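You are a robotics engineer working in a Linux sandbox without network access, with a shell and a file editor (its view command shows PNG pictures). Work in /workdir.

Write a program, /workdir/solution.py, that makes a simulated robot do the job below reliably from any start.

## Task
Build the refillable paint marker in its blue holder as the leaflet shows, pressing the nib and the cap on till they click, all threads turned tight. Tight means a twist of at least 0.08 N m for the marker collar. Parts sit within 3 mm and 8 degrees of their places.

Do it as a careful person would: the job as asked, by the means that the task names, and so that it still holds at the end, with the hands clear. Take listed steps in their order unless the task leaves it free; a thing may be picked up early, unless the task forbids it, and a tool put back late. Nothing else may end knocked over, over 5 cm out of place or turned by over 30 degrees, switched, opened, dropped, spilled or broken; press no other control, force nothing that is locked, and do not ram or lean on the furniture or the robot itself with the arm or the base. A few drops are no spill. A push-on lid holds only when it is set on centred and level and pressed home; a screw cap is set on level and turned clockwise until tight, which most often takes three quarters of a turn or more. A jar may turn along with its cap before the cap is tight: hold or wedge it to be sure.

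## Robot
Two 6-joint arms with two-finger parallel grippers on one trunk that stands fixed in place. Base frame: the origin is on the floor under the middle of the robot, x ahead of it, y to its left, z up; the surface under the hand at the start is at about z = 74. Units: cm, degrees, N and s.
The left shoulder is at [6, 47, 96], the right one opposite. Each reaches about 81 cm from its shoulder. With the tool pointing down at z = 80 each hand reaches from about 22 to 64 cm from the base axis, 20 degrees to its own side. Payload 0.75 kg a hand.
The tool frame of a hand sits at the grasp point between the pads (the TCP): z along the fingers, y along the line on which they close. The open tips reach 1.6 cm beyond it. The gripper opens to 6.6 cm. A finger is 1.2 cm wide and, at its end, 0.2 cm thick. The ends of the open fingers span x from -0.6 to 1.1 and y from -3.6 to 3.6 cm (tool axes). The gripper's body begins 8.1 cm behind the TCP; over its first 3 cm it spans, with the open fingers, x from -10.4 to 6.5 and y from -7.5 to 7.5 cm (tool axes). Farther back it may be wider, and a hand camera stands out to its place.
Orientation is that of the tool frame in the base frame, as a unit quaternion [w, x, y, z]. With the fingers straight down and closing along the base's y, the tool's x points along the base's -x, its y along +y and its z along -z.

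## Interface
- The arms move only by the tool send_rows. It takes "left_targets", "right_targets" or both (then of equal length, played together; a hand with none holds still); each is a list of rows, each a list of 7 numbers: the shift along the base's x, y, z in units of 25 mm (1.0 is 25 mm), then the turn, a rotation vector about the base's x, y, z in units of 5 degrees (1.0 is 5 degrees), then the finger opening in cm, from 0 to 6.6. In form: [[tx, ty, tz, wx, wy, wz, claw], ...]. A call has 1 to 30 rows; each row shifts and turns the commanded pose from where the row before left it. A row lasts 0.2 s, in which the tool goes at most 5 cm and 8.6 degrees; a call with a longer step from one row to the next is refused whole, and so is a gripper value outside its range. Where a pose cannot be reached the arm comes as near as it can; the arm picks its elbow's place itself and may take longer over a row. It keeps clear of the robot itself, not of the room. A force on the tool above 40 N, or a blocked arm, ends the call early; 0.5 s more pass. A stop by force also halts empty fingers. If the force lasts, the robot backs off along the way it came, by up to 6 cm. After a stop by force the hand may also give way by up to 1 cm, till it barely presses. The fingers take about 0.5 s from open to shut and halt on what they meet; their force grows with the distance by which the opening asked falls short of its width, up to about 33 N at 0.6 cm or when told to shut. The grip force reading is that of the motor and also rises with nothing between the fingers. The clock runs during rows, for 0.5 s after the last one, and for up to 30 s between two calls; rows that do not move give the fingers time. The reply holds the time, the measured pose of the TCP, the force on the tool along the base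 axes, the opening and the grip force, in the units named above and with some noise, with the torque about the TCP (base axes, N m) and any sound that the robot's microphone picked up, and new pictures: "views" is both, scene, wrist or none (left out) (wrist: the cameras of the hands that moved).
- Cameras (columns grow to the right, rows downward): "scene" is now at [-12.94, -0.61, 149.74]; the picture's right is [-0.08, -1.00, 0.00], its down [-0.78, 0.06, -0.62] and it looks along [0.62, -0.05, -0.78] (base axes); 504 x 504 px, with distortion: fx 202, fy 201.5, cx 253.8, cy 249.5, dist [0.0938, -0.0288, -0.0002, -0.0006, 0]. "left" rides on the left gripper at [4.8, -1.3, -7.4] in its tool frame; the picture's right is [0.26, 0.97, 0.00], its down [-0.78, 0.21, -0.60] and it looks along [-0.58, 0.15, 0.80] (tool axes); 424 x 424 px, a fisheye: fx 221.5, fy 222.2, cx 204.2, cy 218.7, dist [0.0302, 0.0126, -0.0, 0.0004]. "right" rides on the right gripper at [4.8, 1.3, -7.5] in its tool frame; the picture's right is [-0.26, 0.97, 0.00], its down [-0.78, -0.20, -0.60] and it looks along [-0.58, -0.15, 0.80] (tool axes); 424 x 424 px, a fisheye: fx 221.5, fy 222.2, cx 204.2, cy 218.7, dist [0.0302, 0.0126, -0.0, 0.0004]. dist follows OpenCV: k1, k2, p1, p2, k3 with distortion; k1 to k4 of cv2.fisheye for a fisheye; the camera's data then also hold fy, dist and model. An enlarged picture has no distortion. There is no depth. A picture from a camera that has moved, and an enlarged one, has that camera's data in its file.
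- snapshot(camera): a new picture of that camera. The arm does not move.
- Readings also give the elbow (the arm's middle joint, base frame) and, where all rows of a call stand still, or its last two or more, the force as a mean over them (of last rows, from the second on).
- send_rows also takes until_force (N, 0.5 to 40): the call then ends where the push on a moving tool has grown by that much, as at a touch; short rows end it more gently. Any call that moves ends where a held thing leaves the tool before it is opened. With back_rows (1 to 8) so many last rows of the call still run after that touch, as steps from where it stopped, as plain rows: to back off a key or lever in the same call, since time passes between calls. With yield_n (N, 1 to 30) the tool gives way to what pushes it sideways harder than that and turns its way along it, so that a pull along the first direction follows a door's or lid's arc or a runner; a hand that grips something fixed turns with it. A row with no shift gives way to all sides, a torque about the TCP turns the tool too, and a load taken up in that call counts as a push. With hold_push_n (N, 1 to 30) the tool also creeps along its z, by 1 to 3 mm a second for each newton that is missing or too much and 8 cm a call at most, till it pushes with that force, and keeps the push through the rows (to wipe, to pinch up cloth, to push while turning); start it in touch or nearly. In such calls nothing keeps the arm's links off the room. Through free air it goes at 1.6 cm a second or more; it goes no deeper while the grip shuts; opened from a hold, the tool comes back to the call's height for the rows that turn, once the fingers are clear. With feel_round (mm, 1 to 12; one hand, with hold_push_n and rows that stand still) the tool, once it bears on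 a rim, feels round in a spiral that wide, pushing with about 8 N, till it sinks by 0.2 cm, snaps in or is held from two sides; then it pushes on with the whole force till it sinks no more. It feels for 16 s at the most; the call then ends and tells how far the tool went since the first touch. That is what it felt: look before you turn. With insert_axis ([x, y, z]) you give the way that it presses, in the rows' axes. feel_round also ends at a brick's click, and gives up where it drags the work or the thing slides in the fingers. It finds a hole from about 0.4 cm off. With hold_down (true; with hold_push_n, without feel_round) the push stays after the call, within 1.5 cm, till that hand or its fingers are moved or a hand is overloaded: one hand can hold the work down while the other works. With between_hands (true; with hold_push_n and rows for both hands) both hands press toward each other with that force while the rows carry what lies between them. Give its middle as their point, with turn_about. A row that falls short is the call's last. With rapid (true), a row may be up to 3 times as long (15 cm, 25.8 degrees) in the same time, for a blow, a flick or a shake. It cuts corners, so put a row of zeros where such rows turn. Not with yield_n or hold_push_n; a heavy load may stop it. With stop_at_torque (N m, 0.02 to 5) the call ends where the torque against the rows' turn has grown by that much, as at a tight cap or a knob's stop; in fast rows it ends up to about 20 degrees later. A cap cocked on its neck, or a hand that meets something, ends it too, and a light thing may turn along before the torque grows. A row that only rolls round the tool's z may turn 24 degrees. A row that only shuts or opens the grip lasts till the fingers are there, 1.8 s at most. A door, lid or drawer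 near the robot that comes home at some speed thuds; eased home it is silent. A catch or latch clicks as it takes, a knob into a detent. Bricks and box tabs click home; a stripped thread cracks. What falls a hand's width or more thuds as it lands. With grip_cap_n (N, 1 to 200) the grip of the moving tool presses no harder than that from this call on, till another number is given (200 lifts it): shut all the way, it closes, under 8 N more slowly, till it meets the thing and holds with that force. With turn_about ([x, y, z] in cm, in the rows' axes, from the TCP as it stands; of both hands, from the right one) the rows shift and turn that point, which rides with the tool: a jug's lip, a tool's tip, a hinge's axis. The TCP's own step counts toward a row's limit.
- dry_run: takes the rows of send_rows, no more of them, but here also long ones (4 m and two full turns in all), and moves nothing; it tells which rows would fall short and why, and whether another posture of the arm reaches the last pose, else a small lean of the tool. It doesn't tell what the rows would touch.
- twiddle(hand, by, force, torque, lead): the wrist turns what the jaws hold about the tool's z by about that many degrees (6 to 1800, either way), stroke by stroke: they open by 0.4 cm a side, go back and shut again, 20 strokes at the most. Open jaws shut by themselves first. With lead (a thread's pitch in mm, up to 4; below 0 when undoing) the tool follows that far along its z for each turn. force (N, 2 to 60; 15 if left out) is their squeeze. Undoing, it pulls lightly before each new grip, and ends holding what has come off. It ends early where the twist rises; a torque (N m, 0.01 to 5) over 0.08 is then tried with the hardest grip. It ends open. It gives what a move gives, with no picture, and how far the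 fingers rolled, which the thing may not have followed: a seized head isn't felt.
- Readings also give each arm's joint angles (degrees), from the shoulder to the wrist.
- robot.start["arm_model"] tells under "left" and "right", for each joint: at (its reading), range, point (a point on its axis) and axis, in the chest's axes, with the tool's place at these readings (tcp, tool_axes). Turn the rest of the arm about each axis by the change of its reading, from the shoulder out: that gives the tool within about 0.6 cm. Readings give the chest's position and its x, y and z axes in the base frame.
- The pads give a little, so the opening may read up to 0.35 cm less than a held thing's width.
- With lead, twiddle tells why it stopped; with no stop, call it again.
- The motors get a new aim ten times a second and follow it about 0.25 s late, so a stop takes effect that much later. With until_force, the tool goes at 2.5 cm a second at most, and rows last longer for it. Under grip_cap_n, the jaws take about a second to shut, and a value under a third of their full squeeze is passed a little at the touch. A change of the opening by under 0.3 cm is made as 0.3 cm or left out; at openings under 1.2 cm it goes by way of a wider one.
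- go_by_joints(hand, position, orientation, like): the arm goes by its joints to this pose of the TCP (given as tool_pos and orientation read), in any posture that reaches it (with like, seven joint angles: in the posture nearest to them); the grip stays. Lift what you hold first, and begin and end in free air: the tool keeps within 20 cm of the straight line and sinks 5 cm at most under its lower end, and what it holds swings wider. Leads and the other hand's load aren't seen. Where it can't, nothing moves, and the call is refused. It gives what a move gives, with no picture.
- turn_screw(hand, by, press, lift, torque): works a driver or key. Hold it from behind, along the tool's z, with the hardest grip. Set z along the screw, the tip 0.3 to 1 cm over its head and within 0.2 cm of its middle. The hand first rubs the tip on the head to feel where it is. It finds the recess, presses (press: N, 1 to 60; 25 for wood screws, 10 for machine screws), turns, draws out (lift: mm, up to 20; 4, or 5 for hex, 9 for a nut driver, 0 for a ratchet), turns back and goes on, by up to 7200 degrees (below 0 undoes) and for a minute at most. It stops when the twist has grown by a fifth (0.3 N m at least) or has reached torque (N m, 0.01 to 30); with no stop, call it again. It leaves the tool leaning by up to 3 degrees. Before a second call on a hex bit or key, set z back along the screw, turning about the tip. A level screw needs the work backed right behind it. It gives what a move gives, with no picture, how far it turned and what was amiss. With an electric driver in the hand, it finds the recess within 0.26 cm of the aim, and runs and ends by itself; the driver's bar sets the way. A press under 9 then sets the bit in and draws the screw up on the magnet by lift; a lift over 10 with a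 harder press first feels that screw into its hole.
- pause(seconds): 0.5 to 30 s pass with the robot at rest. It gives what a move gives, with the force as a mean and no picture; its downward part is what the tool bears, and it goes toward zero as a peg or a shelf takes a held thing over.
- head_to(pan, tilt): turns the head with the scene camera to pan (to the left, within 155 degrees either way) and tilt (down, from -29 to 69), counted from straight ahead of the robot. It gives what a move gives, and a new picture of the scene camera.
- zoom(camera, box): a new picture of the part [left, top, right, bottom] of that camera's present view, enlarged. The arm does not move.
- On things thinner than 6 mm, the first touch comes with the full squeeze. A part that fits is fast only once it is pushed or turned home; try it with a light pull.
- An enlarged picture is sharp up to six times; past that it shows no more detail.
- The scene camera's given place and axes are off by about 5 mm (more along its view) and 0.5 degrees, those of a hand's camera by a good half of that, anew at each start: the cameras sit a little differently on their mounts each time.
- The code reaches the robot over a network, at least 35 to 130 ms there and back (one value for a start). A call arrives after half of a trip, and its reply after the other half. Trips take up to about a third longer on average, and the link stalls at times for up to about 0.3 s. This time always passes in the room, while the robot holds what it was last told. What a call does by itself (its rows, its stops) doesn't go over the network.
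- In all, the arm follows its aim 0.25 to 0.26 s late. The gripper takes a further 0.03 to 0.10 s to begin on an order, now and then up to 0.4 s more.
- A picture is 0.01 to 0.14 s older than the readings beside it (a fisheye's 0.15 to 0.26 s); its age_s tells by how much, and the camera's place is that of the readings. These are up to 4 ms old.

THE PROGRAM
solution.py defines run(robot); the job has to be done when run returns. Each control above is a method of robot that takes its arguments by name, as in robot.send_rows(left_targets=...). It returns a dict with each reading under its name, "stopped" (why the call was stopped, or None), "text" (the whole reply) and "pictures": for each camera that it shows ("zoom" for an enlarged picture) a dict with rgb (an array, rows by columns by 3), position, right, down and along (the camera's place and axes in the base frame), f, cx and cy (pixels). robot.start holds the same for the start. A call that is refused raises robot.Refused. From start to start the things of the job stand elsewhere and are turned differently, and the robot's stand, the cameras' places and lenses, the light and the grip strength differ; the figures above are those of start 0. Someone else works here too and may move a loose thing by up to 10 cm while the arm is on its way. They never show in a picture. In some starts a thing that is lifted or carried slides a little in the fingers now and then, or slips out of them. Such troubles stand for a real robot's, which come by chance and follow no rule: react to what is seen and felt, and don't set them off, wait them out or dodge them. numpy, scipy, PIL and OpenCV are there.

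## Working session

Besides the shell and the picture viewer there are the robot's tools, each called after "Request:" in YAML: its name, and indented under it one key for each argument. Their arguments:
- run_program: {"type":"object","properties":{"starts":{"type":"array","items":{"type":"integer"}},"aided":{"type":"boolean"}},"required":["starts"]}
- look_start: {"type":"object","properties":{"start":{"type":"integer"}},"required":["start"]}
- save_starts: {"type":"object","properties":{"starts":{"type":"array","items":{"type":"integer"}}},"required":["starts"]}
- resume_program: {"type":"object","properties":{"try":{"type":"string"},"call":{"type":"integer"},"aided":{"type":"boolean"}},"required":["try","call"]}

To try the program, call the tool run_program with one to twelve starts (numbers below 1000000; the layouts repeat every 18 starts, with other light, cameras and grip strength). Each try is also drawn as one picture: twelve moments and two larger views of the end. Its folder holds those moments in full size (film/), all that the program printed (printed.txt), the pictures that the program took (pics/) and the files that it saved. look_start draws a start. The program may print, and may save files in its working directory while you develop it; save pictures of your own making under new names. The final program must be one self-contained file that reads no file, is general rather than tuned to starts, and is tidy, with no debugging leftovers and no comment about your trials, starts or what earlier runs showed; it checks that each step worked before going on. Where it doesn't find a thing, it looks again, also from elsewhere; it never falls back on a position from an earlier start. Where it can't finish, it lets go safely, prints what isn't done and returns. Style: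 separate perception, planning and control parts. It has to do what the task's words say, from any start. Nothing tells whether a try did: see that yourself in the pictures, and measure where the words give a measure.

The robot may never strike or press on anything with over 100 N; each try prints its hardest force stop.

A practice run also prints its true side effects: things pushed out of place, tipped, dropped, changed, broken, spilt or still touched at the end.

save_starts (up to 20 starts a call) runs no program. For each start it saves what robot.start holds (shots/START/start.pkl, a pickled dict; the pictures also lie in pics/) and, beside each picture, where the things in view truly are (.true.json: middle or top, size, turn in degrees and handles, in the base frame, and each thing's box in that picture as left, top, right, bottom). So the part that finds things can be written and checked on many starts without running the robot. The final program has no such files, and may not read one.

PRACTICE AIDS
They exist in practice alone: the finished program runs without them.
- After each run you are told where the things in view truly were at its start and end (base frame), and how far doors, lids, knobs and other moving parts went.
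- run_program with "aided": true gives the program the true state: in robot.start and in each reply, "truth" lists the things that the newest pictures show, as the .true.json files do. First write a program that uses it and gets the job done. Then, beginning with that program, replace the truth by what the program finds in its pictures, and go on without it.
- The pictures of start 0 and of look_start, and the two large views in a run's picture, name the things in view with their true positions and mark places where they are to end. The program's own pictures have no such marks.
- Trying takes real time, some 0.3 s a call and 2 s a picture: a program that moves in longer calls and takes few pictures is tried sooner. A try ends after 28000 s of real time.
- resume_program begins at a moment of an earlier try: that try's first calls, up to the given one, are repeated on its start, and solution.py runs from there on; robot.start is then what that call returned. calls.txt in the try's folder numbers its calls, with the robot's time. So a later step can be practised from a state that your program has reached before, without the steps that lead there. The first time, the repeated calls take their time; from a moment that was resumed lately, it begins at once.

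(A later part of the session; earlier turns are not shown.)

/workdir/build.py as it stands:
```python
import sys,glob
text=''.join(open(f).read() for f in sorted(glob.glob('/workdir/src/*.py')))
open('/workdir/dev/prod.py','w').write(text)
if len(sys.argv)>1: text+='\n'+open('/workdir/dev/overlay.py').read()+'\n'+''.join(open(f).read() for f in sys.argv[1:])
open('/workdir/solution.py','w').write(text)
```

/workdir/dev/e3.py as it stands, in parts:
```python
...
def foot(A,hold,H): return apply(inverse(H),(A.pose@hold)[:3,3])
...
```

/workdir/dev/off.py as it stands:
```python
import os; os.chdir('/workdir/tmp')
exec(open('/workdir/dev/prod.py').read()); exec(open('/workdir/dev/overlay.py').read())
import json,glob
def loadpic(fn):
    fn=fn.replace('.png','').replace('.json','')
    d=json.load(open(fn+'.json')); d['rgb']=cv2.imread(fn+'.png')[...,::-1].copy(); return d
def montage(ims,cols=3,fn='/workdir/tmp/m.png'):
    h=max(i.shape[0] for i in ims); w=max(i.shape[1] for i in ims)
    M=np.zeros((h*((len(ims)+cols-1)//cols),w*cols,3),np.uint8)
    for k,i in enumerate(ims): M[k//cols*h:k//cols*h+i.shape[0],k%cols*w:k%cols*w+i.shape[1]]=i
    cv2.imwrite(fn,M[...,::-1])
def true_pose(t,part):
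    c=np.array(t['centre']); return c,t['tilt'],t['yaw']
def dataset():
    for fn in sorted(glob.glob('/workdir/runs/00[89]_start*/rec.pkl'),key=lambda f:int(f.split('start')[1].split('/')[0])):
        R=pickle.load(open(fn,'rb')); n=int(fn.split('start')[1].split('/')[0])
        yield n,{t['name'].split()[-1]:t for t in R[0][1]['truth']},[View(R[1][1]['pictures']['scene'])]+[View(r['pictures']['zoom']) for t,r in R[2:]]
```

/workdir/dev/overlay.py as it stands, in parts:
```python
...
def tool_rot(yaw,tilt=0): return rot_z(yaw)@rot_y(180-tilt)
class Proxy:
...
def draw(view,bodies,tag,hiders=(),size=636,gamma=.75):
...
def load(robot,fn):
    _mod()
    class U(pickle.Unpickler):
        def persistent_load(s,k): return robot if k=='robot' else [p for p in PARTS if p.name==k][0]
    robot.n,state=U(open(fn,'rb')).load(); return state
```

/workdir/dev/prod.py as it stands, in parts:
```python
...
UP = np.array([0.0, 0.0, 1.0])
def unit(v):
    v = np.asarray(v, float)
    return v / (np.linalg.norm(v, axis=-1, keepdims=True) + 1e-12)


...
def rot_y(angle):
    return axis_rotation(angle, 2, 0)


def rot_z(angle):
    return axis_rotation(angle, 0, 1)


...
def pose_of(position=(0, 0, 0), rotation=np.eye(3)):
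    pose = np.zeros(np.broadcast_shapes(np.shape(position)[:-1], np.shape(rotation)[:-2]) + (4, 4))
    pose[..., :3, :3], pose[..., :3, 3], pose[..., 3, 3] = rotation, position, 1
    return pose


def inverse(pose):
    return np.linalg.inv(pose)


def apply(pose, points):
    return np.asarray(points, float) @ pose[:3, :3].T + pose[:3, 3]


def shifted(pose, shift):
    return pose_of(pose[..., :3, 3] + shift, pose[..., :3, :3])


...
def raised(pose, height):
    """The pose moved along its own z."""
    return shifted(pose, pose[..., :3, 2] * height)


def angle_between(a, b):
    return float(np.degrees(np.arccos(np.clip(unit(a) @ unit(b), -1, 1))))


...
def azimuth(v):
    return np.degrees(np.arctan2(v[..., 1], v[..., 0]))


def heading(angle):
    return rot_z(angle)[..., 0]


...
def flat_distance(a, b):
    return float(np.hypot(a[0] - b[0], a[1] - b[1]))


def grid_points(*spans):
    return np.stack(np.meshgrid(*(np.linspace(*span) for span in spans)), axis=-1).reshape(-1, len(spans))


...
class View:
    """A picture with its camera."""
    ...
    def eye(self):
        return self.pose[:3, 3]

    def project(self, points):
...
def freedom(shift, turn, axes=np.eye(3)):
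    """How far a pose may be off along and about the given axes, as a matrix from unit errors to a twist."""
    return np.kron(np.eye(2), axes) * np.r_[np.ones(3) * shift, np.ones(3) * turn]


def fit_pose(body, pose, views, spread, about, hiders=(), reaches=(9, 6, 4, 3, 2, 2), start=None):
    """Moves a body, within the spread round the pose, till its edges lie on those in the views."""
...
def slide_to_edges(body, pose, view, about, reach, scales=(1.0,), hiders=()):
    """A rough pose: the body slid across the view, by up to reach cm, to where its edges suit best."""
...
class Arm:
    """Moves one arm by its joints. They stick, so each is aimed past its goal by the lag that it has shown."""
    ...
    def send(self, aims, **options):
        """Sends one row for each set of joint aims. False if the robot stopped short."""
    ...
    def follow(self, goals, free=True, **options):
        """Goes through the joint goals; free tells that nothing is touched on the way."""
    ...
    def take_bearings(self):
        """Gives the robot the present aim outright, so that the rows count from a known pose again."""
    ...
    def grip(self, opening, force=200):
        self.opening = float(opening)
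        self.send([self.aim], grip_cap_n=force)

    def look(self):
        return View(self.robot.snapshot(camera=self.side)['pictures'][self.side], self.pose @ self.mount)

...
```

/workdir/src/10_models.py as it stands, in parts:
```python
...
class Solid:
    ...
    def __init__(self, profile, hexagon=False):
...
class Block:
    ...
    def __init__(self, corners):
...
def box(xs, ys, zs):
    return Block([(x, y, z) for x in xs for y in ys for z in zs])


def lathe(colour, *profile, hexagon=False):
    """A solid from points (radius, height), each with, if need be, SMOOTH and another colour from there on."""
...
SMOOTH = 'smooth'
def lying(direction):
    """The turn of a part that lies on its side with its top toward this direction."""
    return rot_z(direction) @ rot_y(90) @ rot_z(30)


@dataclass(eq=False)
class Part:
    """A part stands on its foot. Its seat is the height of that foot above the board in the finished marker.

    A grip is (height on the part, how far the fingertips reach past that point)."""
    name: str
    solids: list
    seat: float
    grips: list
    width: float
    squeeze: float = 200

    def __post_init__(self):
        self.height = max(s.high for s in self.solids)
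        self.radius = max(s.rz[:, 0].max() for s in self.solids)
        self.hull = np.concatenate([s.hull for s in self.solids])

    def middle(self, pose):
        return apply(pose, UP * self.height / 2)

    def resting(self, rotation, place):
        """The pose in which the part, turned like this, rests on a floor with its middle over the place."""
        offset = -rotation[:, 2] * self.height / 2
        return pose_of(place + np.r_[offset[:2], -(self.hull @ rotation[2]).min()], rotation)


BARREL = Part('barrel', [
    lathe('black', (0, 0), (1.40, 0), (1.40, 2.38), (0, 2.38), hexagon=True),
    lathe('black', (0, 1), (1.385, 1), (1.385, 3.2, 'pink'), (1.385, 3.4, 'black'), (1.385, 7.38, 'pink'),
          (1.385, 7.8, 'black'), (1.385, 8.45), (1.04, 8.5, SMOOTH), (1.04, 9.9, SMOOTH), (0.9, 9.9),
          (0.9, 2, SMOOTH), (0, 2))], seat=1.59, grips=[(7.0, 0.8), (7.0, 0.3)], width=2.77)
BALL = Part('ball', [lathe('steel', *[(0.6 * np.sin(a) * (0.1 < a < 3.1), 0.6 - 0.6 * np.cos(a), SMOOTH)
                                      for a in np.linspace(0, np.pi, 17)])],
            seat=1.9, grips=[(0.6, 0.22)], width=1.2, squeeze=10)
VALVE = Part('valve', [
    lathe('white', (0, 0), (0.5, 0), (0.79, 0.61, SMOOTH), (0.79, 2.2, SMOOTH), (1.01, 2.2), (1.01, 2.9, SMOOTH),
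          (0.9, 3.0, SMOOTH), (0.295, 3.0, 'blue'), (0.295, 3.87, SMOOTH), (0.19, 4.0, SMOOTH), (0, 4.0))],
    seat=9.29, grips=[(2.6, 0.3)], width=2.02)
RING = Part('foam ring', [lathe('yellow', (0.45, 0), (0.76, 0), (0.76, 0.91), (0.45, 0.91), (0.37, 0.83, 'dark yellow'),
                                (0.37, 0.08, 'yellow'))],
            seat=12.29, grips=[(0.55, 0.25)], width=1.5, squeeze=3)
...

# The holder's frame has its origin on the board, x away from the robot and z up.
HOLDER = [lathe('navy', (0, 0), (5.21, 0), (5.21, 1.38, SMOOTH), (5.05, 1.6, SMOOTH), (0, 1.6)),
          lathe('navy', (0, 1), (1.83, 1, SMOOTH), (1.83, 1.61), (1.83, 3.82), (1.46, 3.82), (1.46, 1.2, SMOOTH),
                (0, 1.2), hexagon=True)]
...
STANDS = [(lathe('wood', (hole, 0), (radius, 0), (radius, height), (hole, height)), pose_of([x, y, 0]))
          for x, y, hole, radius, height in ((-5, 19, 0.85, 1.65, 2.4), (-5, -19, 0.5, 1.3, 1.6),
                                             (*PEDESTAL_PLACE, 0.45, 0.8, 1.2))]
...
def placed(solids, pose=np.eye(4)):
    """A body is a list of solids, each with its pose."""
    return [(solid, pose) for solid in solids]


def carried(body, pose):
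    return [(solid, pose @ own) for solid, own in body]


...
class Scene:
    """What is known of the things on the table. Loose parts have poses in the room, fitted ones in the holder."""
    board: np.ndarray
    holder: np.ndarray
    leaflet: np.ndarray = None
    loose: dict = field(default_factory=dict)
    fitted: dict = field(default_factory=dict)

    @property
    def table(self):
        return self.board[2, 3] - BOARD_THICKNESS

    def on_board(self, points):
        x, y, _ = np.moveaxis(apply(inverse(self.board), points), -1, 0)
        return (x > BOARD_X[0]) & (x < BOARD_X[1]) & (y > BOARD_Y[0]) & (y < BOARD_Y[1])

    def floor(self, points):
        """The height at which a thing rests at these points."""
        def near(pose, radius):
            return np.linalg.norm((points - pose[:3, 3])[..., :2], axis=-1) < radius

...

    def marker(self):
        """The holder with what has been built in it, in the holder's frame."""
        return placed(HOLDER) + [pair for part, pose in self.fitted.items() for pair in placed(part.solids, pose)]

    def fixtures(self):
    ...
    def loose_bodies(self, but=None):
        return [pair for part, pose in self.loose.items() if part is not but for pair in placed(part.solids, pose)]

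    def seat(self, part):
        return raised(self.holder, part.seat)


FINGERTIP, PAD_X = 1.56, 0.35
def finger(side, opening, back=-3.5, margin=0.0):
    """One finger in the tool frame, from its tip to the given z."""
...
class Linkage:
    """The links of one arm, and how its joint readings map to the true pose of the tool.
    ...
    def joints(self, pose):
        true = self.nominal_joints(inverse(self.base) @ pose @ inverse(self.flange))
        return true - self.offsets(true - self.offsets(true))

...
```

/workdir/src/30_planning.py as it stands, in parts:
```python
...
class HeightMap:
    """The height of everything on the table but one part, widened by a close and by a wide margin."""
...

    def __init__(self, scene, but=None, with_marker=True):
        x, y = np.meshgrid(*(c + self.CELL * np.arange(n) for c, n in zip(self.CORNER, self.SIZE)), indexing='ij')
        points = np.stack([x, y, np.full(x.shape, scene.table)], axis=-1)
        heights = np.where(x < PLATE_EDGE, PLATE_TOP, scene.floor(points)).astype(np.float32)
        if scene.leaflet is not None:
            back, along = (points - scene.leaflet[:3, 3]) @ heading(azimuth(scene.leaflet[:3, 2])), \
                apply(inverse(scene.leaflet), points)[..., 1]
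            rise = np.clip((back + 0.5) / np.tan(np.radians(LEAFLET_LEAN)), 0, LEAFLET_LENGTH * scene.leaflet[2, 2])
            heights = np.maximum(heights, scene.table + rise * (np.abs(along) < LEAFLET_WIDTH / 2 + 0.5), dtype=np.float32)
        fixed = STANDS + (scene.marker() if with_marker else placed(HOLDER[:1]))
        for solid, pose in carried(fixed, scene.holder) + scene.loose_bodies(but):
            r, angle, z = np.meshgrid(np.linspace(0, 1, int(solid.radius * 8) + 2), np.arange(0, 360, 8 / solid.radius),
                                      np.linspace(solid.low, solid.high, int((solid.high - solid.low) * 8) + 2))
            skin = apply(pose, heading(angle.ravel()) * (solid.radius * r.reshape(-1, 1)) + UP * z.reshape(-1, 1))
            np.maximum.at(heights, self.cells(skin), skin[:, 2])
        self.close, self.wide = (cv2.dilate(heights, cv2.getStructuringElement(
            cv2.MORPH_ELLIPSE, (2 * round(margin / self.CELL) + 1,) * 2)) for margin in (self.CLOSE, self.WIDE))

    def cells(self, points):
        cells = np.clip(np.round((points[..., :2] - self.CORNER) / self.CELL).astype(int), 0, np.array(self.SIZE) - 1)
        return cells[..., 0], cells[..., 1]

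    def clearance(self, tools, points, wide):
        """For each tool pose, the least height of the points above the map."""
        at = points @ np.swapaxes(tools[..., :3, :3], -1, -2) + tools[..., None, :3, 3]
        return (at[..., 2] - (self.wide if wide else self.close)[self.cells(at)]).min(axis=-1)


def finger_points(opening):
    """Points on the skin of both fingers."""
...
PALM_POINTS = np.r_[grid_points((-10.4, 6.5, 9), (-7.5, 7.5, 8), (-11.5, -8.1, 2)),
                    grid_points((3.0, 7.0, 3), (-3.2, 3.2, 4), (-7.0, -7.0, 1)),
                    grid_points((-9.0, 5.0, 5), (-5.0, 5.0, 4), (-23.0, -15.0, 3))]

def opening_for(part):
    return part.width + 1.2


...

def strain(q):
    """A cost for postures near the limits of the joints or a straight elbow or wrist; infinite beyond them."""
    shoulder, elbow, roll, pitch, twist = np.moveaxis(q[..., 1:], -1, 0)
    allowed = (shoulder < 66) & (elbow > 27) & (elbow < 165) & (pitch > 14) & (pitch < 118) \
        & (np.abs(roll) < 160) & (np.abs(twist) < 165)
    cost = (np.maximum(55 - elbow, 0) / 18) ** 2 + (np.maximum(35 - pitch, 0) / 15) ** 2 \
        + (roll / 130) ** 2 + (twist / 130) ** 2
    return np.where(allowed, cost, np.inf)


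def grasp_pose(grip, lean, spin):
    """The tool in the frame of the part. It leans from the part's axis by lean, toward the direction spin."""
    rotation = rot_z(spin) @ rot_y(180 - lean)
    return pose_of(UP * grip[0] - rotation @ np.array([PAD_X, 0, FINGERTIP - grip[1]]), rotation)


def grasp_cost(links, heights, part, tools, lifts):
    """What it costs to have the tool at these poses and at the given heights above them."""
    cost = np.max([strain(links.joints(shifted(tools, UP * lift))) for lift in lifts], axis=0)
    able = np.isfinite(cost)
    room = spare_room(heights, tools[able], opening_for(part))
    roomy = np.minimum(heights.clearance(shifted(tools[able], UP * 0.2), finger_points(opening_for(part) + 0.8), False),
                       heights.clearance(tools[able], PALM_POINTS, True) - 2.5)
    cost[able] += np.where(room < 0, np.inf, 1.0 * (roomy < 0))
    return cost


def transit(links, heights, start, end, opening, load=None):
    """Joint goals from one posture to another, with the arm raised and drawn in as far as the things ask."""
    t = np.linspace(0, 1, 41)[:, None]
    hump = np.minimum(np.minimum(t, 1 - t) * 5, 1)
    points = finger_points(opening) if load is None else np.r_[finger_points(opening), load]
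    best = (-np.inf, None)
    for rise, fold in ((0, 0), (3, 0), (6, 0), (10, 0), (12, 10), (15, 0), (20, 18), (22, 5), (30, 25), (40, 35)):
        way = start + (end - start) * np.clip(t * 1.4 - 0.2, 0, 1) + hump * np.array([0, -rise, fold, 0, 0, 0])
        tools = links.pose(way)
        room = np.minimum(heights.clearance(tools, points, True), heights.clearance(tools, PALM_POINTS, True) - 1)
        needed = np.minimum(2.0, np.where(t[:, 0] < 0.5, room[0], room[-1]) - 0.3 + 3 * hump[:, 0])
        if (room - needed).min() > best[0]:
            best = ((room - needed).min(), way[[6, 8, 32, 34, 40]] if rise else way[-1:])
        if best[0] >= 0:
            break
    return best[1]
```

```bash
cd /workdir; python3 - <<'E'
s=open('src/10_models.py').read()
a=s.index("@dataclass(eq=False)\nclass Part:"); b=s.index("# The holder's frame has")
s=s[:a]+'''@dataclass(eq=False)
class Part:
    """A part stands on its foot. In the marker, heights are those of that foot above the board: the part
    meets narrow openings at its mouths, comes to rest by its own weight at rest and is home at its seat.

    A grip is (height on the part, how far the fingertips reach past that point)."""
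    name: str
    solids: list
    mouths: tuple = ()
    rest: float = 0.0
    seat: float = 0.0
    grips: tuple = ()
    width: float = 0.0
    squeeze: float = 200
    stands_well: bool = True

    def __post_init__(self):
        self.height = max(s.high for s in self.solids)
        self.radius = max(s.rz[:, 0].max() for s in self.solids)
        self.hull = np.concatenate([s.hull for s in self.solids])

    def middle(self, pose):
        return apply(pose, UP * self.height / 2)

    def resting(self, rotation, place):
        """The pose in which the part, turned like this, rests on a floor with its middle over the place."""
        offset = -rotation[:, 2] * self.height / 2
        return pose_of(place + np.r_[offset[:2], -(self.hull @ rotation[2]).min()], rotation)


BARREL = Part('barrel', [
    lathe('black', (0, 0), (1.40, 0), (1.40, 2.38), (0, 2.38), hexagon=True),
    lathe('black', (0, 1), (1.385, 1), (1.385, 3.2, 'pink'), (1.385, 3.4, 'black'), (1.385, 7.38, 'pink'),
          (1.385, 7.8, 'black'), (1.385, 8.45), (1.04, 8.5, SMOOTH), (1.04, 9.9, SMOOTH), (0.9, 9.9),
          (0.9, 2, SMOOTH), (0, 2))],
    mouths=(3.82,), rest=1.59, seat=1.59, grips=((7.0, 0.8), (7.0, 0.3)), width=2.77)
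BALL = Part('ball', [
    lathe('steel', *[(0.6 * np.sin(a) * (0.1 < a < 3.1), 0.6 - 0.6 * np.cos(a), SMOOTH) for a in np.linspace(0, np.pi, 17)])],
    rest=11.2, seat=2.0, grips=((0.6, 0.22),), width=1.2, squeeze=10, stands_well=False)
VALVE = Part('valve', [
    lathe('white', (0, 0), (0.5, 0), (0.79, 0.61, SMOOTH), (0.79, 2.2, SMOOTH), (1.01, 2.2), (1.01, 2.9, SMOOTH),
          (0.9, 3.0, SMOOTH), (0.295, 3.0, 'blue'), (0.295, 3.87, SMOOTH), (0.19, 4.0, SMOOTH), (0, 4.0))],
    mouths=(11.1,), rest=9.29, seat=9.29, grips=((2.6, 0.3),), width=2.02, stands_well=False)
RING = Part('foam ring', [
    lathe('yellow', (0.45, 0), (0.76, 0), (0.76, 0.91), (0.45, 0.91), (0.37, 0.83, 'dark yellow'), (0.37, 0.08, 'yellow'))],
    mouths=(13.25,), rest=12.29, seat=12.29, grips=((0.55, 0.25),), width=1.52, squeeze=3)
COLLAR = Part('collar', [
    lathe('grey', (1.1, 0), (1.42, 0), (1.42, 1.58), (1.255, 1.6, SMOOTH), (1.255, 3.19), (0.98, 3.19),
          (0.98, 4.5), (0.615, 4.5), (0.51, 4.4, 'dark grey'), (0.51, 3.0, SMOOTH), (1.1, 2.8, SMOOTH))],
    mouths=(12.3,), rest=11.05, seat=10.15, grips=((1.0, 0.55), (1.0, 0.25)), width=2.84)
NIB = Part('nib', [
    lathe('felt', (0, 0), (0.39, 0), (0.48, 0.1, SMOOTH), (0.48, 2.63, SMOOTH), (0.375, 3.07, SMOOTH),
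          (0.15, 3.3, SMOOTH), (0, 3.3))],
    mouths=(14.55,), rest=13.44, seat=13.29, grips=((2.2, 0.4), (2.2, 0.15)), width=0.96, stands_well=False)
CAP = Part('cap', [
    lathe('pink', (1.3, 0), (1.51, 0), (1.51, 5.42), (1.35, 5.6), (0, 5.6), (0, 5.3, 'dark pink'), (1.3, 5.3, SMOOTH))],
    mouths=(13.35,), rest=12.0, seat=11.7, grips=((3.4, 0.8), (3.4, 0.3)), width=3.02)
PARTS = [BARREL, BALL, VALVE, RING, COLLAR, NIB, CAP]
THREAD_PITCH = 0.3

'''+s[b:]
s=s.replace('''    def seat(self, part):
        return raised(self.holder, part.seat)
''','''    @property
    def top(self):
        """The height of the marker above the board."""
        return max(solid.high + pose[2, 3] for solid, pose in self.marker())
''')
s=s.replace('''        return placed(HOLDER) + [pair for part, pose in self.fitted.items() for pair in placed(part.solids, pose)]
''','''        return placed(HOLDER) + [pair for part, height in self.fitted.items() if part not in (but, BALL)
                                 for pair in placed(part.solids, pose_of(UP * height))]
''').replace("def marker(self):","def marker(self, but=None):")
s=s.replace("Loose parts have poses in the room, fitted ones in the holder.","Loose parts have poses, fitted ones heights in the marker.")
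open('src/10_models.py','w').write(s)

s=open('src/30_planning.py').read()
s=s.replace("def __init__(self, scene, but=None, with_marker=True):","def __init__(self, scene, but=None):")
s=s.replace("""        fixed = STANDS + (scene.marker() if with_marker else placed(HOLDER[:1]))
        for solid, pose in carried(fixed, scene.holder) + scene.loose_bodies(but):
""","""        for solid, pose in carried(STANDS, scene.board) + carried(scene.marker(but), scene.holder) + scene.loose_bodies(but):
""")
a=s.index("def opening_for(part):"); b=s.index("def strain(q):")
s=s[:a]+'''LEANS, SPINS = np.arange(0, 141, 10.0), np.arange(0, 360, 10.0)
WIDE_OPEN = 6.6


def opening_for(part):
    return part.width + 1.1


'''+s[b:]
a=s.index("def grasp_pose(grip"); b=s.index("def transit(")
s=s[:a]+'''def grasp_pose(grip, lean, spin):
    """The tool in the frame of the part. It leans from the part's axis by lean, toward the direction spin."""
    rotation = rot_z(spin) @ rot_y(180 - lean)
    return pose_of(UP * grip[0] - rotation @ np.array([PAD_X, 0, FINGERTIP - grip[1]]), rotation)


def grasps_of(part):
    """The tool's poses in the frame of a part, by hold and by spin; and the lean of each hold."""
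    holds = [(grip, lean) for grip in part.grips for lean in LEANS]
    return np.array([grasp_pose(grip, lean, SPINS) for grip, lean in holds]), np.array([lean for _, lean in holds])


def grasp_frame(pose):
    """The pose turned about its axis so that, if it lies, its x points down."""
    axis = pose[:3, 2]
    return pose_of(pose[:3, 3], rot_z(azimuth(axis) if abs(axis[2]) < 0.95 else 0) @ rot_y(
        angle_between(axis, UP) if abs(axis[2]) < 0.95 else 90 - 90 * np.sign(axis[2])))


def hand_cost(links, heights, tools, opening, lift):
    """What it costs to have the tool at these poses and to raise it from there; infinite where it can't be."""
    cost = np.maximum(strain(links.joints(tools)), strain(links.joints(shifted(tools, UP * lift)))) \\
        + np.where(np.abs(tools[..., 2, 1]) < 0.4, (tools[..., 2, 1] / 0.15) ** 2, np.inf) \\
        + np.where(tools[..., 2, 2] < -0.2, 0, np.inf)
    able = np.isfinite(cost)
    tools = tools[able]
    fingers, palm = heights.clearance(tools, finger_points(opening), False), heights.clearance(tools, PALM_POINTS, True)
    roomy = np.minimum(heights.clearance(tools, finger_points(opening + 0.8), False) + 0.1, palm - 2.5)
    cost[able] += np.where((fingers < 0.05) | (palm < 0.5), np.inf, 1.0 * (roomy < 0))
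    return cost


def lean_cost(lean):
    """A slight lean shows the camera best how a part meets the marker."""
    return np.where(lean < 71, np.maximum(np.abs(lean - 18) - 8, 0) ** 2 / 500, np.inf)


def release_height(part):
    return part.rest + (0.35 if part is VALVE else 0.2)


def seating_cost(links, heights, scene, part, tools):
    """The cost of tool poses, given in the frame of the part, for setting that part into the marker."""
    low = release_height(part)
    return hand_cost(links, heights, raised(scene.holder, low) @ tools, part.width + 0.8, scene.top + 2.5 - low)


def staging_poses(scene, heights, part):
    """Poses in which a part can be put down on the board with room round it, and the risk of each."""
    places = apply(scene.board, grid_points((-14, 4, 10), (-18, 18, 19), (0, 0, 1)))
    radii = np.array([1.5, 2.5, 3.5, 4.5, 5.5, 7.0])
    round_them = places[:, None, None] + radii[:, None, None] * heading(np.arange(0, 360, 20.0))
    free = np.cumprod((heights.wide[heights.cells(round_them)] < places[0, 2] + 0.3).all(axis=2), axis=1).sum(axis=1)
    free *= heights.wide[heights.cells(places)] < places[0, 2] + 0.3
    chosen = []
    for k in np.argsort(-free + 0.02 * np.linalg.norm(places - scene.holder[:3, 3], axis=1)):
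        if free[k] and len(chosen) < 8 and all(flat_distance(places[k], places[j]) > 5.9 for j in chosen):
            chosen.append(k)
    found = []
    for k in chosen:
        found.append((part.resting(np.eye(3), places[k]), 0.0 if part.stands_well else 5.0))
        for direction in np.arange(0, 360, 30.0) if part is not BALL else ():
            span = places[k] + np.outer(np.linspace(-0.5, 0.5, 9) * part.height, heading(direction))
            if scene.on_board(span).all() and heights.wide[heights.cells(span)].max() < places[0, 2] + 0.3:
                found.append((part.resting(lying(direction), places[k]), 0.5))
    return np.array([pose for pose, _ in found]), np.array([risk for _, risk in found])


@dataclass
class Leg:
    """One arm takes a part with the tool at this pose and brings it to the goal or, without one, to the marker."""
    side: str
    tool: np.ndarray
    goal: np.ndarray
    cost: float


def plan_leg(scene, linkages, part, surcharge):
    """The first leg of the cheapest way of a loose part to the marker, or None.

    On that way it may be put down twice, to be taken in another hold or by the other hand."""
    regrasp = 3.0
    heights, (grasps, leans), sides = HeightMap(scene, part), grasps_of(part), list(linkages)

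    def costs(pose):
        return np.array([hand_cost(links, heights, grasp_frame(pose) @ grasps, opening_for(part), 5.0)
                         for links in linkages.values()]) + 0.15 * (np.arange(len(leans)) >= len(LEANS))[:, None]

    fees = np.array([surcharge[side] for side in sides])[:, None]
    taking = costs(scene.loose[part])
    seating = np.array([seating_cost(links, heights, scene, part, grasps) for links in linkages.values()])
    seating = seating.reshape(len(sides), -1, 6, 6).min(axis=2).max(axis=2) if part is BARREL else seating.min(axis=2)
    seating = seating + lean_cost(leans) + fees
    start, goals = taking.min(axis=2), [None]
    total = (start + seating)[None]
    if total.min() > regrasp + 2:
        stages, risks = staging_poses(scene, heights, part)
        table = np.array([costs(pose).min(axis=2) for pose in stages]).reshape(-1, *start.shape)
        to_go = (table + seating).min(axis=(1, 2)) + regrasp + risks
        onward = (table[:, None] + table + fees).min(axis=(2, 3)) + to_go
        to_go = np.minimum(to_go, onward.min(axis=1, initial=np.inf) + regrasp + risks)
        total, goals = np.r_[total, start + table + fees + to_go[:, None, None]], goals + list(stages)
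    goal, side, hold = np.unravel_index(total.argmin(), total.shape)
    if np.isfinite(total.min()):
        tool = grasp_frame(scene.loose[part]) @ grasps[hold, taking[side, hold].argmin()]
        return Leg(sides[side], tool, goals[goal], total.min())
    return None


def plan_seating(scene, links, part, hold):
    """The turn about the marker's axis at which a held part is best set in, or None."""
    turns = np.arange(0, 360, 60.0 if part is BARREL else 10.0)
    cost = seating_cost(links, HeightMap(scene, part), scene, part, pose_of(rotation=rot_z(turns)) @ inverse(hold))
    return turns[cost.argmin()] if np.isfinite(cost.min()) else None


def plan_setting_down(scene, links, part, hold, goal=None):
    """The pose in which a held part is best put down, at the goal if that can be; or None."""
    heights = HeightMap(scene, part)
    for poses, risks in ([([goal], [0.0])] if goal is not None else []) + [staging_poses(scene, heights, part)]:
        places = [np.r_[part.middle(pose)[:2], scene.board[2, 3]] for pose in poses]
        options = np.array([[part.resting(pose[:3, :3] @ rot_z(turn), place) for turn in SPINS]
                            for pose, place in zip(poses, places)]).reshape(-1, 4, 4)
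        cost = hand_cost(links, heights, options @ inverse(hold), opening_for(part), 5.0) + np.repeat(risks, len(SPINS))
        if np.isfinite(cost).any():
            return options[cost.argmin()]
    return None


def plan_clasp(scene, linkages, part, surcharge, sweeps=(0,)):
    """How a part on the marker is best held, to be turned through one of the sweeps (in steps of spin).

    Gives the arm, the tool's pose in the frame of the part at the start of the sweep, and its angle."""
    heights, (grasps, leans) = HeightMap(scene, part), grasps_of(part)
    tools = pose_of(scene.holder[:3, 3] + UP * part.seat) @ grasps
    best = (np.inf, None)
    for side, links in linkages.items():
        cost = hand_cost(links, heights, tools, opening_for(part), 7.0) + surcharge[side] \\
            + (lean_cost(leans + 8) * 4 + 0.3 * (np.arange(len(leans)) >= len(LEANS)))[:, None]
        twist = links.joints(tools)[..., 5]
        for sweep in sweeps:
            unbroken = np.abs(np.roll(twist, sweep, axis=1) - twist) < 10 * sweep + 90
            worst = np.max([np.roll(cost, k, axis=1) for k in range(sweep + 1)], axis=0) + 30 / (sweep + 1)
            worst[~unbroken] = np.inf
            if worst.min() < best[0]:
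                best = (worst.min(), (side, grasps[np.unravel_index(worst.argmin(), worst.shape)], 10.0 * sweep))
    return best[1]


def plan_view(links, heights, mount, target, swing=0.0):
    """A pose of the tool, swung from the arm's own direction, from which its camera sees round a point; or None."""
    outward = azimuth(target - links.shoulder)
    yaw, tilt, distance = grid_points((-60, 60, 9), (0, 40, 5), (21, 36, 4)).T
    rotations = rot_z(outward + yaw) @ rot_y(180 - tilt)
    tools = pose_of(target - rotations @ unit([-0.35, 0, 1]) * distance[:, None] - rotations @ mount[:3, 3], rotations)
    cost = strain(links.joints(tools)) + distance / 6 + np.abs(tilt - 12) / 25 + np.abs(yaw - swing) / 12
    room = np.minimum(heights.clearance(tools, finger_points(WIDE_OPEN), True), heights.clearance(tools, PALM_POINTS, True))
    cost[(room < 3) | (tools[:, 2, 3] < target[2] + 12)] = np.inf
    return (tools[cost.argmin()], cost.min()) if np.isfinite(cost.min()) else (None, np.inf)


'''+s[b:]
open('src/30_planning.py','w').write(s)
E
cat > tmp/f.py <<'E'
exec(open('/workdir/dev/off.py').read())
B={b[0]:b[1:] for b in pickle.load(open('boards.pkl','rb'))}
P=pickle.load(open('poses.pkl','rb'))
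LK={'left':Linkage([6,47,95.98]),'right':Linkage([6,-47,95.98])}
st=pickle.load(open('/workdir/shots/0/start.pkl','rb')); LK={s:Linkage(st['arm_model'][s]['point'][1]+np.array(st['chest position'])) for s in LK}; print(LK['left'].shoulder)
only=[int(a) for a in sys.argv[1:]]
for n,(H,fix,L) in B.items():
    if only and n not in only: continue
    S=Scene(H,H,L); t0=time.time()
    for p in PARTS:
        if (n,p.name) in P: S.loose[p]=P[n,p.name]
    S.loose[BALL]=H@raised(STANDS[-1][1],1.0); line=f'{n:2d}'; fee={'left':0,'right':0}
    for p in PARTS:
        if p not in S.loose: S.fitted[p]=p.seat; continue
        line+=f' | {p.name[:4]}'
        for k in range(4):
            leg=plan_leg(S,LK,p,fee)
            if leg is None: line+=' NONE'; break
            lean=angle_between(-leg.tool[:3,2],S.loose[p][:3,2]); line+=f' {leg.side[0]}{lean:.0f}/{leg.cost:.1f}'
            hold=inverse(leg.tool)@S.loose[p]
            if leg.goal is None:
                if plan_seating(S,LK[leg.side],p,hold) is None: line+='!'
                break
            g=plan_setting_down(S,LK[leg.side],p,hold,leg.goal); line+='>'+('U' if g[2,2]>.7 else 'L'); S.loose[p]=g
        del S.loose[p]; S.fitted[p]=p.seat
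        if p in (COLLAR,NIB,CAP):
            c=plan_clasp(S,LK,p,fee,(4,6,9,12) if p is COLLAR else (0,))
            line+=' [none]' if c is None else f' [{c[0][0]}{angle_between(-c[1][:3,2],UP):.0f} {c[2]:.0f}]'
    print(line,round(time.time()-t0),flush=True)
E
python3 build.py dev/e4.py; export OMP_NUM_THREADS=1 OPENBLAS_NUM_THREADS=1; (python3 tmp/f.py 0 1 2 3 4 5 6 7 8 > tmp/o1.txt 2>&1 &  python3 tmp/f.py 9 11 12 13 14 15 16 17 > tmp/o2.txt 2>&1; wait); cat tmp/o1.txt tmp/o2.txt
```

```text
[ 6.   47.   95.98]
 0 | barr r30/0.9 | ball r20/0.0 | valv l30/0.5 | foam NONE | coll r10/0.1 [r10 120] | nib r30/0.6 [r20 0] | cap r10/0.0 [r10 0] 4
 1 | barr l40/1.1 | ball l20/0.5 | valv l30/0.0 | foam NONE | coll r30/0.7 [l20 90] | nib r40/1.3 [l20 0] | cap l30/0.6 [l20 0] 4
 2 | barr l50/3.3 | ball r30/0.1 | valv l20/0.3 | foam NONE | coll NONE [r20 120] | nib r20/0.7 [r20 0] | cap r90/6.3>L r50/2.2 [r20 0] 8
 3 | barr r20/0.1 | ball l30/0.8 | valv l30/0.4 | foam NONE | coll r20/0.1 [r30 90] | nib r30/0.4 [r20 0] | cap r30/0.4 [r20 0] 5
 4 | barr r30/0.7 | ball l30/0.8 | valv r30/0.4 | foam NONE | coll r50/3.1 [l30 90] | nib l30/0.0 [l30 0] | cap r40/0.7 [l30 0] 4
 5 | barr l10/0.1 | ball l0/0.2 | valv l10/0.0 | foam NONE | coll l0/0.7 [l0 120] | nib l10/0.0 [l10 0] | cap l10/0.0 [l10 0] 4
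 6 | barr r20/0.1 | ball r20/0.0 | valv r10/0.0 | foam NONE | coll r10/0.0 [r10 120] | nib r20/0.8 [r10 0] | cap l40/1.0 [r10 0] 4
 7 | barr l20/0.1 | ball l0/0.3 | valv r30/0.1 | foam NONE | coll l20/0.3 [l0 120] | nib l30/0.9 [l10 0] | cap l20/0.6 [l10 0] 6
 8 | barr l10/0.1 | ball l0/0.2 | valv l10/0.0 | foam NONE | coll r120/10.2>L l50/4.0 [l0 120] | cap l20/0.1 [l10 0] 7
[ 6.   47.   95.98]
 9 | barr r20/0.2 | ball l10/0.2 | valv l50/3.5 | foam NONE | coll l30/0.1 [l20 120] | nib l20/0.1 [l20 0] | cap r100/6.4>L r50/2.1 [l20 0] 6
11 | barr r100/12.7>L r50/2.4 | ball l0/0.3 | valv l0/0.2 | foam NONE | coll l10/0.0 [l0 120] | nib l20/0.0 [l10 0] | cap r50/3.1 [l10 0] 5
12 | barr l10/0.1 | ball l10/0.2 | valv l20/0.0 | foam NONE | coll l20/0.0 [l20 120] | nib l20/0.0 [l20 0] | cap l30/0.9 [l20 0] 4
13 | barr l10/0.1 | ball l10/0.4 | valv r20/0.1 | foam NONE | coll r20/0.2 [l10 120] | nib r30/0.1 [l20 0] | cap r50/3.2 [l10 0] 5
14 | barr l50/3.5 | ball l0/0.3 | valv l10/0.0 | foam NONE | coll l30/0.6 [l0 120] | nib r30/0.4 [l10 0] | cap l10/0.1 [l10 0] 4
15 | barr l10/0.1 | ball l0/0.2 | valv l90/6.7>L l50/3.1 | foam NONE | coll l10/0.0 [l0 120] | nib l0/0.2 [l10 0] | cap l10/0.1 [l10 0] 5
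16 | barr l10/0.1 | ball l10/0.3 | valv l10/0.4 | foam NONE | coll l10/0.1 [l10 120] | nib r60/5.1 [l10 0] | cap r50/3.0 [l10 0] 8
17 | barr l20/0.1 | ball l10/0.2 | valv l10/0.4 | foam NONE | coll l30/0.5 [l20 120] | nib r30/0.4 [l20 0] | cap l30/0.1 [l20 0] 6
```

```bash
cd /workdir; cat > dev/g1.py <<'E'
def run(robot):
    robot=Proxy(robot); L,R=Arm(robot,'left'),Arm(robot,'right'); rec=[]
    # right camera looks sideways at the left gripper
    rot=rot_z(75)@rot_y(180-40); TR=pose_of([36,-14,101],rot); R.follow([R.links.joints(TR)]); R.take_bearings()
    for k,(yaw,tilt) in enumerate([(-90,0),(-45,0),(0,0),(45,0),(90,0)]):
        L.opening=3.0
        L.follow([L.links.joints(pose_of([40,16,90],tool_rot(yaw,tilt)))]); L.take_bearings(); L.send([L.aim]*2)
        v=R.look(); s=robot.snapshot(camera='scene')['pictures']['scene']; sv=View(s); u=sv.project(L.pose[:3,3]+UP*9)
        z=robot.zoom(camera='scene',box=[u[0]-60,u[1]-60,u[0]+60,u[1]+60])['pictures']['zoom']
        u=v.project(L.pose[:3,3]+UP*8); u=np.clip(u,110,314); z2=robot.zoom(camera='right',box=[u[0]-110,u[1]-110,u[0]+110,u[1]+110])['pictures']['zoom']
        rec.append((L.pose,z,z2,v.pose))
    pickle.dump(rec,open('rec.pkl','wb'))
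E
python3 build.py dev/g1.py
```

```text
(no output)
```

Request:
run_program:
  starts: [3]
  aided: true

```text
start 3: the program ran to its end; ended at 22 s after 33 calls; force stops 0; side effects: none; picture: runs/019_start3/film.png
truly, at the start (base frame, cm): marker barrel middle [49.7, -19.3, 80.1], turned 59.0 degrees; mixing ball middle [37.5, 11.5, 76.8], turned 90.0 degrees; marker valve middle [58.4, 15.5, 76.0], turned -33.0 degrees; foam ring middle [50.0, 9.2, 75.6], turned -73.0 degrees; marker collar middle [36.0, 7.0, 77.4], turned -153.0 degrees; felt nib middle [41.9, -3.1, 76.8], turned -38.0 degrees; broad marker cap middle [51.7, -13.2, 78.0], turned -45.0 degrees; marker parts board middle [44.5, -2.5, 75.8], turned -90.0 degrees; marker holder middle [49.5, -2.5, 77.1], turned -90.0 degrees; marker leaflet middle [71.3, -1.6, 87.3], turned -90.0 degrees
truly, at the end (base frame, cm): marker barrel middle [49.7, -19.3, 80.1], turned 59.0 degrees; mixing ball middle [37.5, 11.5, 76.8], turned 90.0 degrees; marker valve middle [58.4, 15.5, 76.0], turned -33.0 degrees; foam ring middle [50.0, 9.2, 75.6], turned -73.0 degrees; marker collar middle [36.0, 7.0, 77.4], turned -153.0 degrees; felt nib middle [41.9, -3.1, 76.8], turned -38.0 degrees; broad marker cap middle [51.7, -13.2, 78.0], turned -45.0 degrees; marker parts board middle [44.5, -2.5, 75.8], turned -90.0 degrees; marker holder middle [49.5, -2.5, 77.1], turned -90.0 degrees; marker leaflet middle [71.3, -1.6, 87.3], turned -90.0 degrees
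```

```bash
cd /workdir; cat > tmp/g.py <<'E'
exec(open('/workdir/dev/off.py').read())
R=pickle.load(open('/workdir/runs/019_start3/rec.pkl','rb')); ims=[]; im2=[]
body=[box((-10.4,6.5),(-7.5,7.5),(-11.1,-8.1))]+[finger(s,3.0,back=-7) for s in (-1,1)]
for T,z,z2,vp in R:
    ims.append(draw(View(z),[placed(body,T)],None,size=400,gamma=.5)); im2.append(draw(View(z2,vp),[placed(body,T)],None,size=400,gamma=.5))
montage(ims+im2,5)
E
python3 tmp/g.py
```

```text
(no output)
```

View /workdir/tmp/m.png

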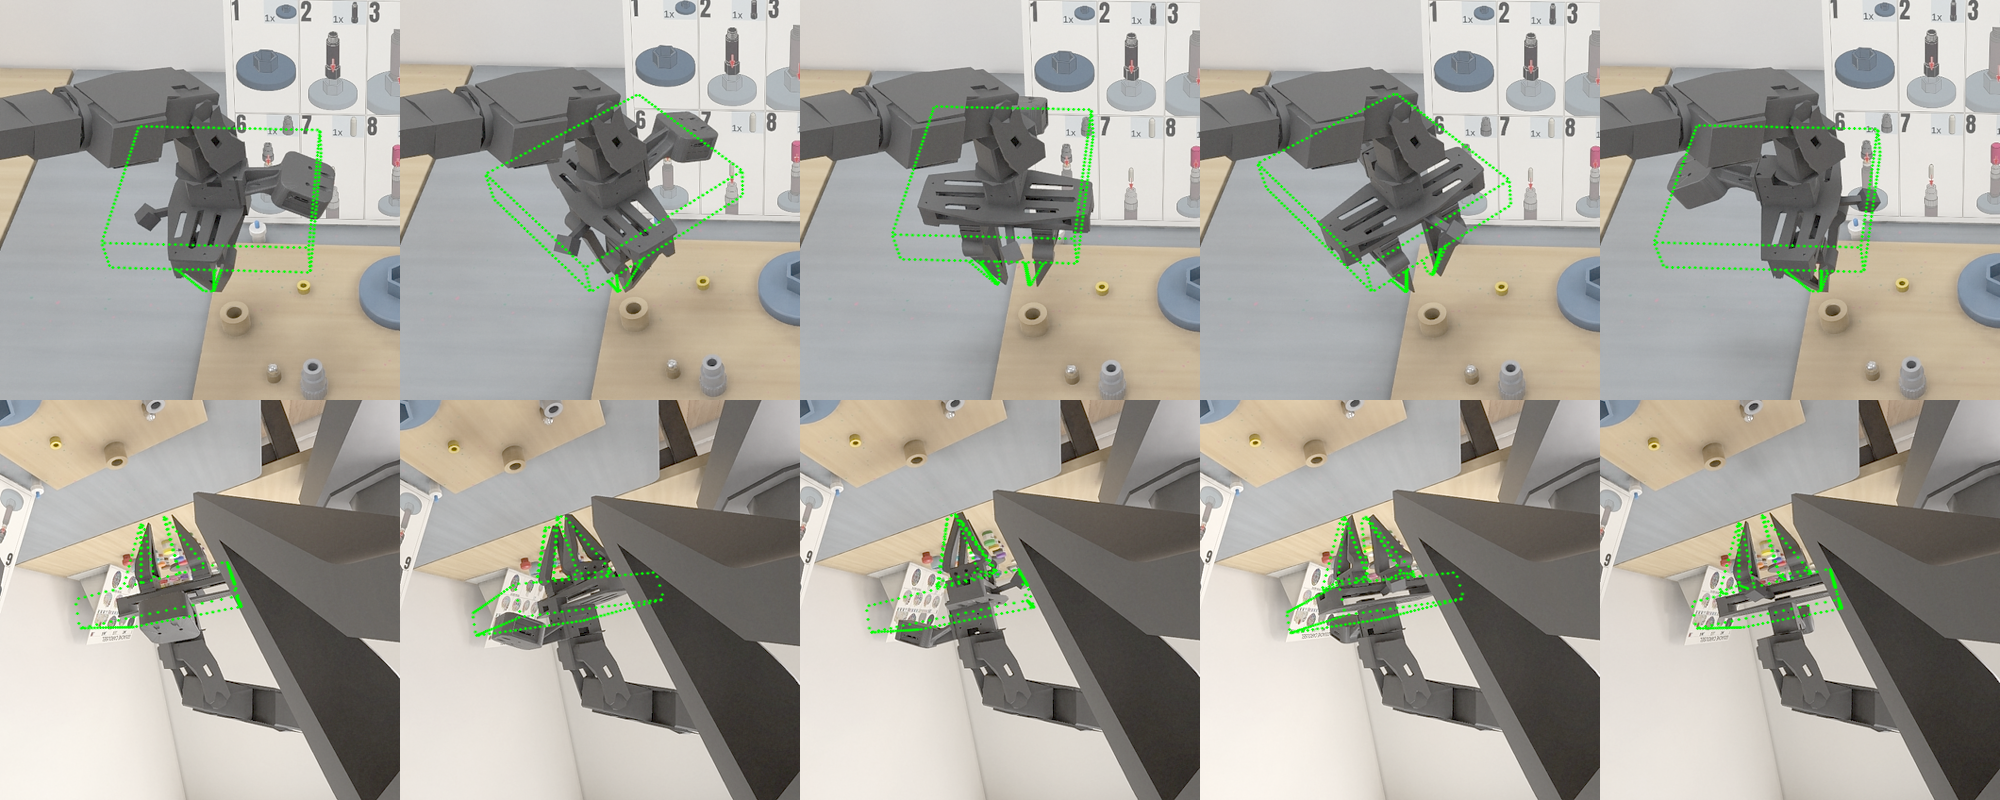

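```bash
cd /workdir; cat > tmp/g.py <<'E'
exec(open('/workdir/dev/off.py').read())
R=pickle.load(open('/workdir/runs/019_start3/rec.pkl','rb')); ims=[]; im2=[]
core=[box((-2.7,2.7),(-7.5,7.5),(-11.1,-8.1))]+[finger(s,3.0,back=-3.5) for s in (-1,1)]
body=[box((-2.8,2.8),(-7.5,7.5),(-11.1,-8.1)),box((-10.6,-2.8),(-2.6,2.6),(-14.5,-9.3)),box((2.8,6.5),(-2.6,0.2),(-9.5,-6.6)),box((-3,3),(-3,3),(-22,-11.1))]+[finger(s,3.0,back=-3.5) for s in (-1,1)]
for k,(T,z,z2,vp) in enumerate(R):
    if k in (1,3): continue
    for v,out in ((View(z),ims),(View(z2,vp),im2)):
        c=apply(T,[0,0,-5]); P=slide_to_edges(placed(core),T,v,c,2.5,(.95,1,1.05)); P=fit_pose(placed(core),P,[v],freedom(.5,2),c).pose
        im=draw(v,[placed(body,P)],None,size=1000,gamma=.5); u=np.clip(v.project(apply(P,[0,0,-9]))*1000/504,330,670).astype(int)
        out.append(im[u[1]-330:u[1]+330,u[0]-330:u[0]+330])
montage(ims+im2,3)
E
python3 tmp/g.py
```

```text
(no output)
```

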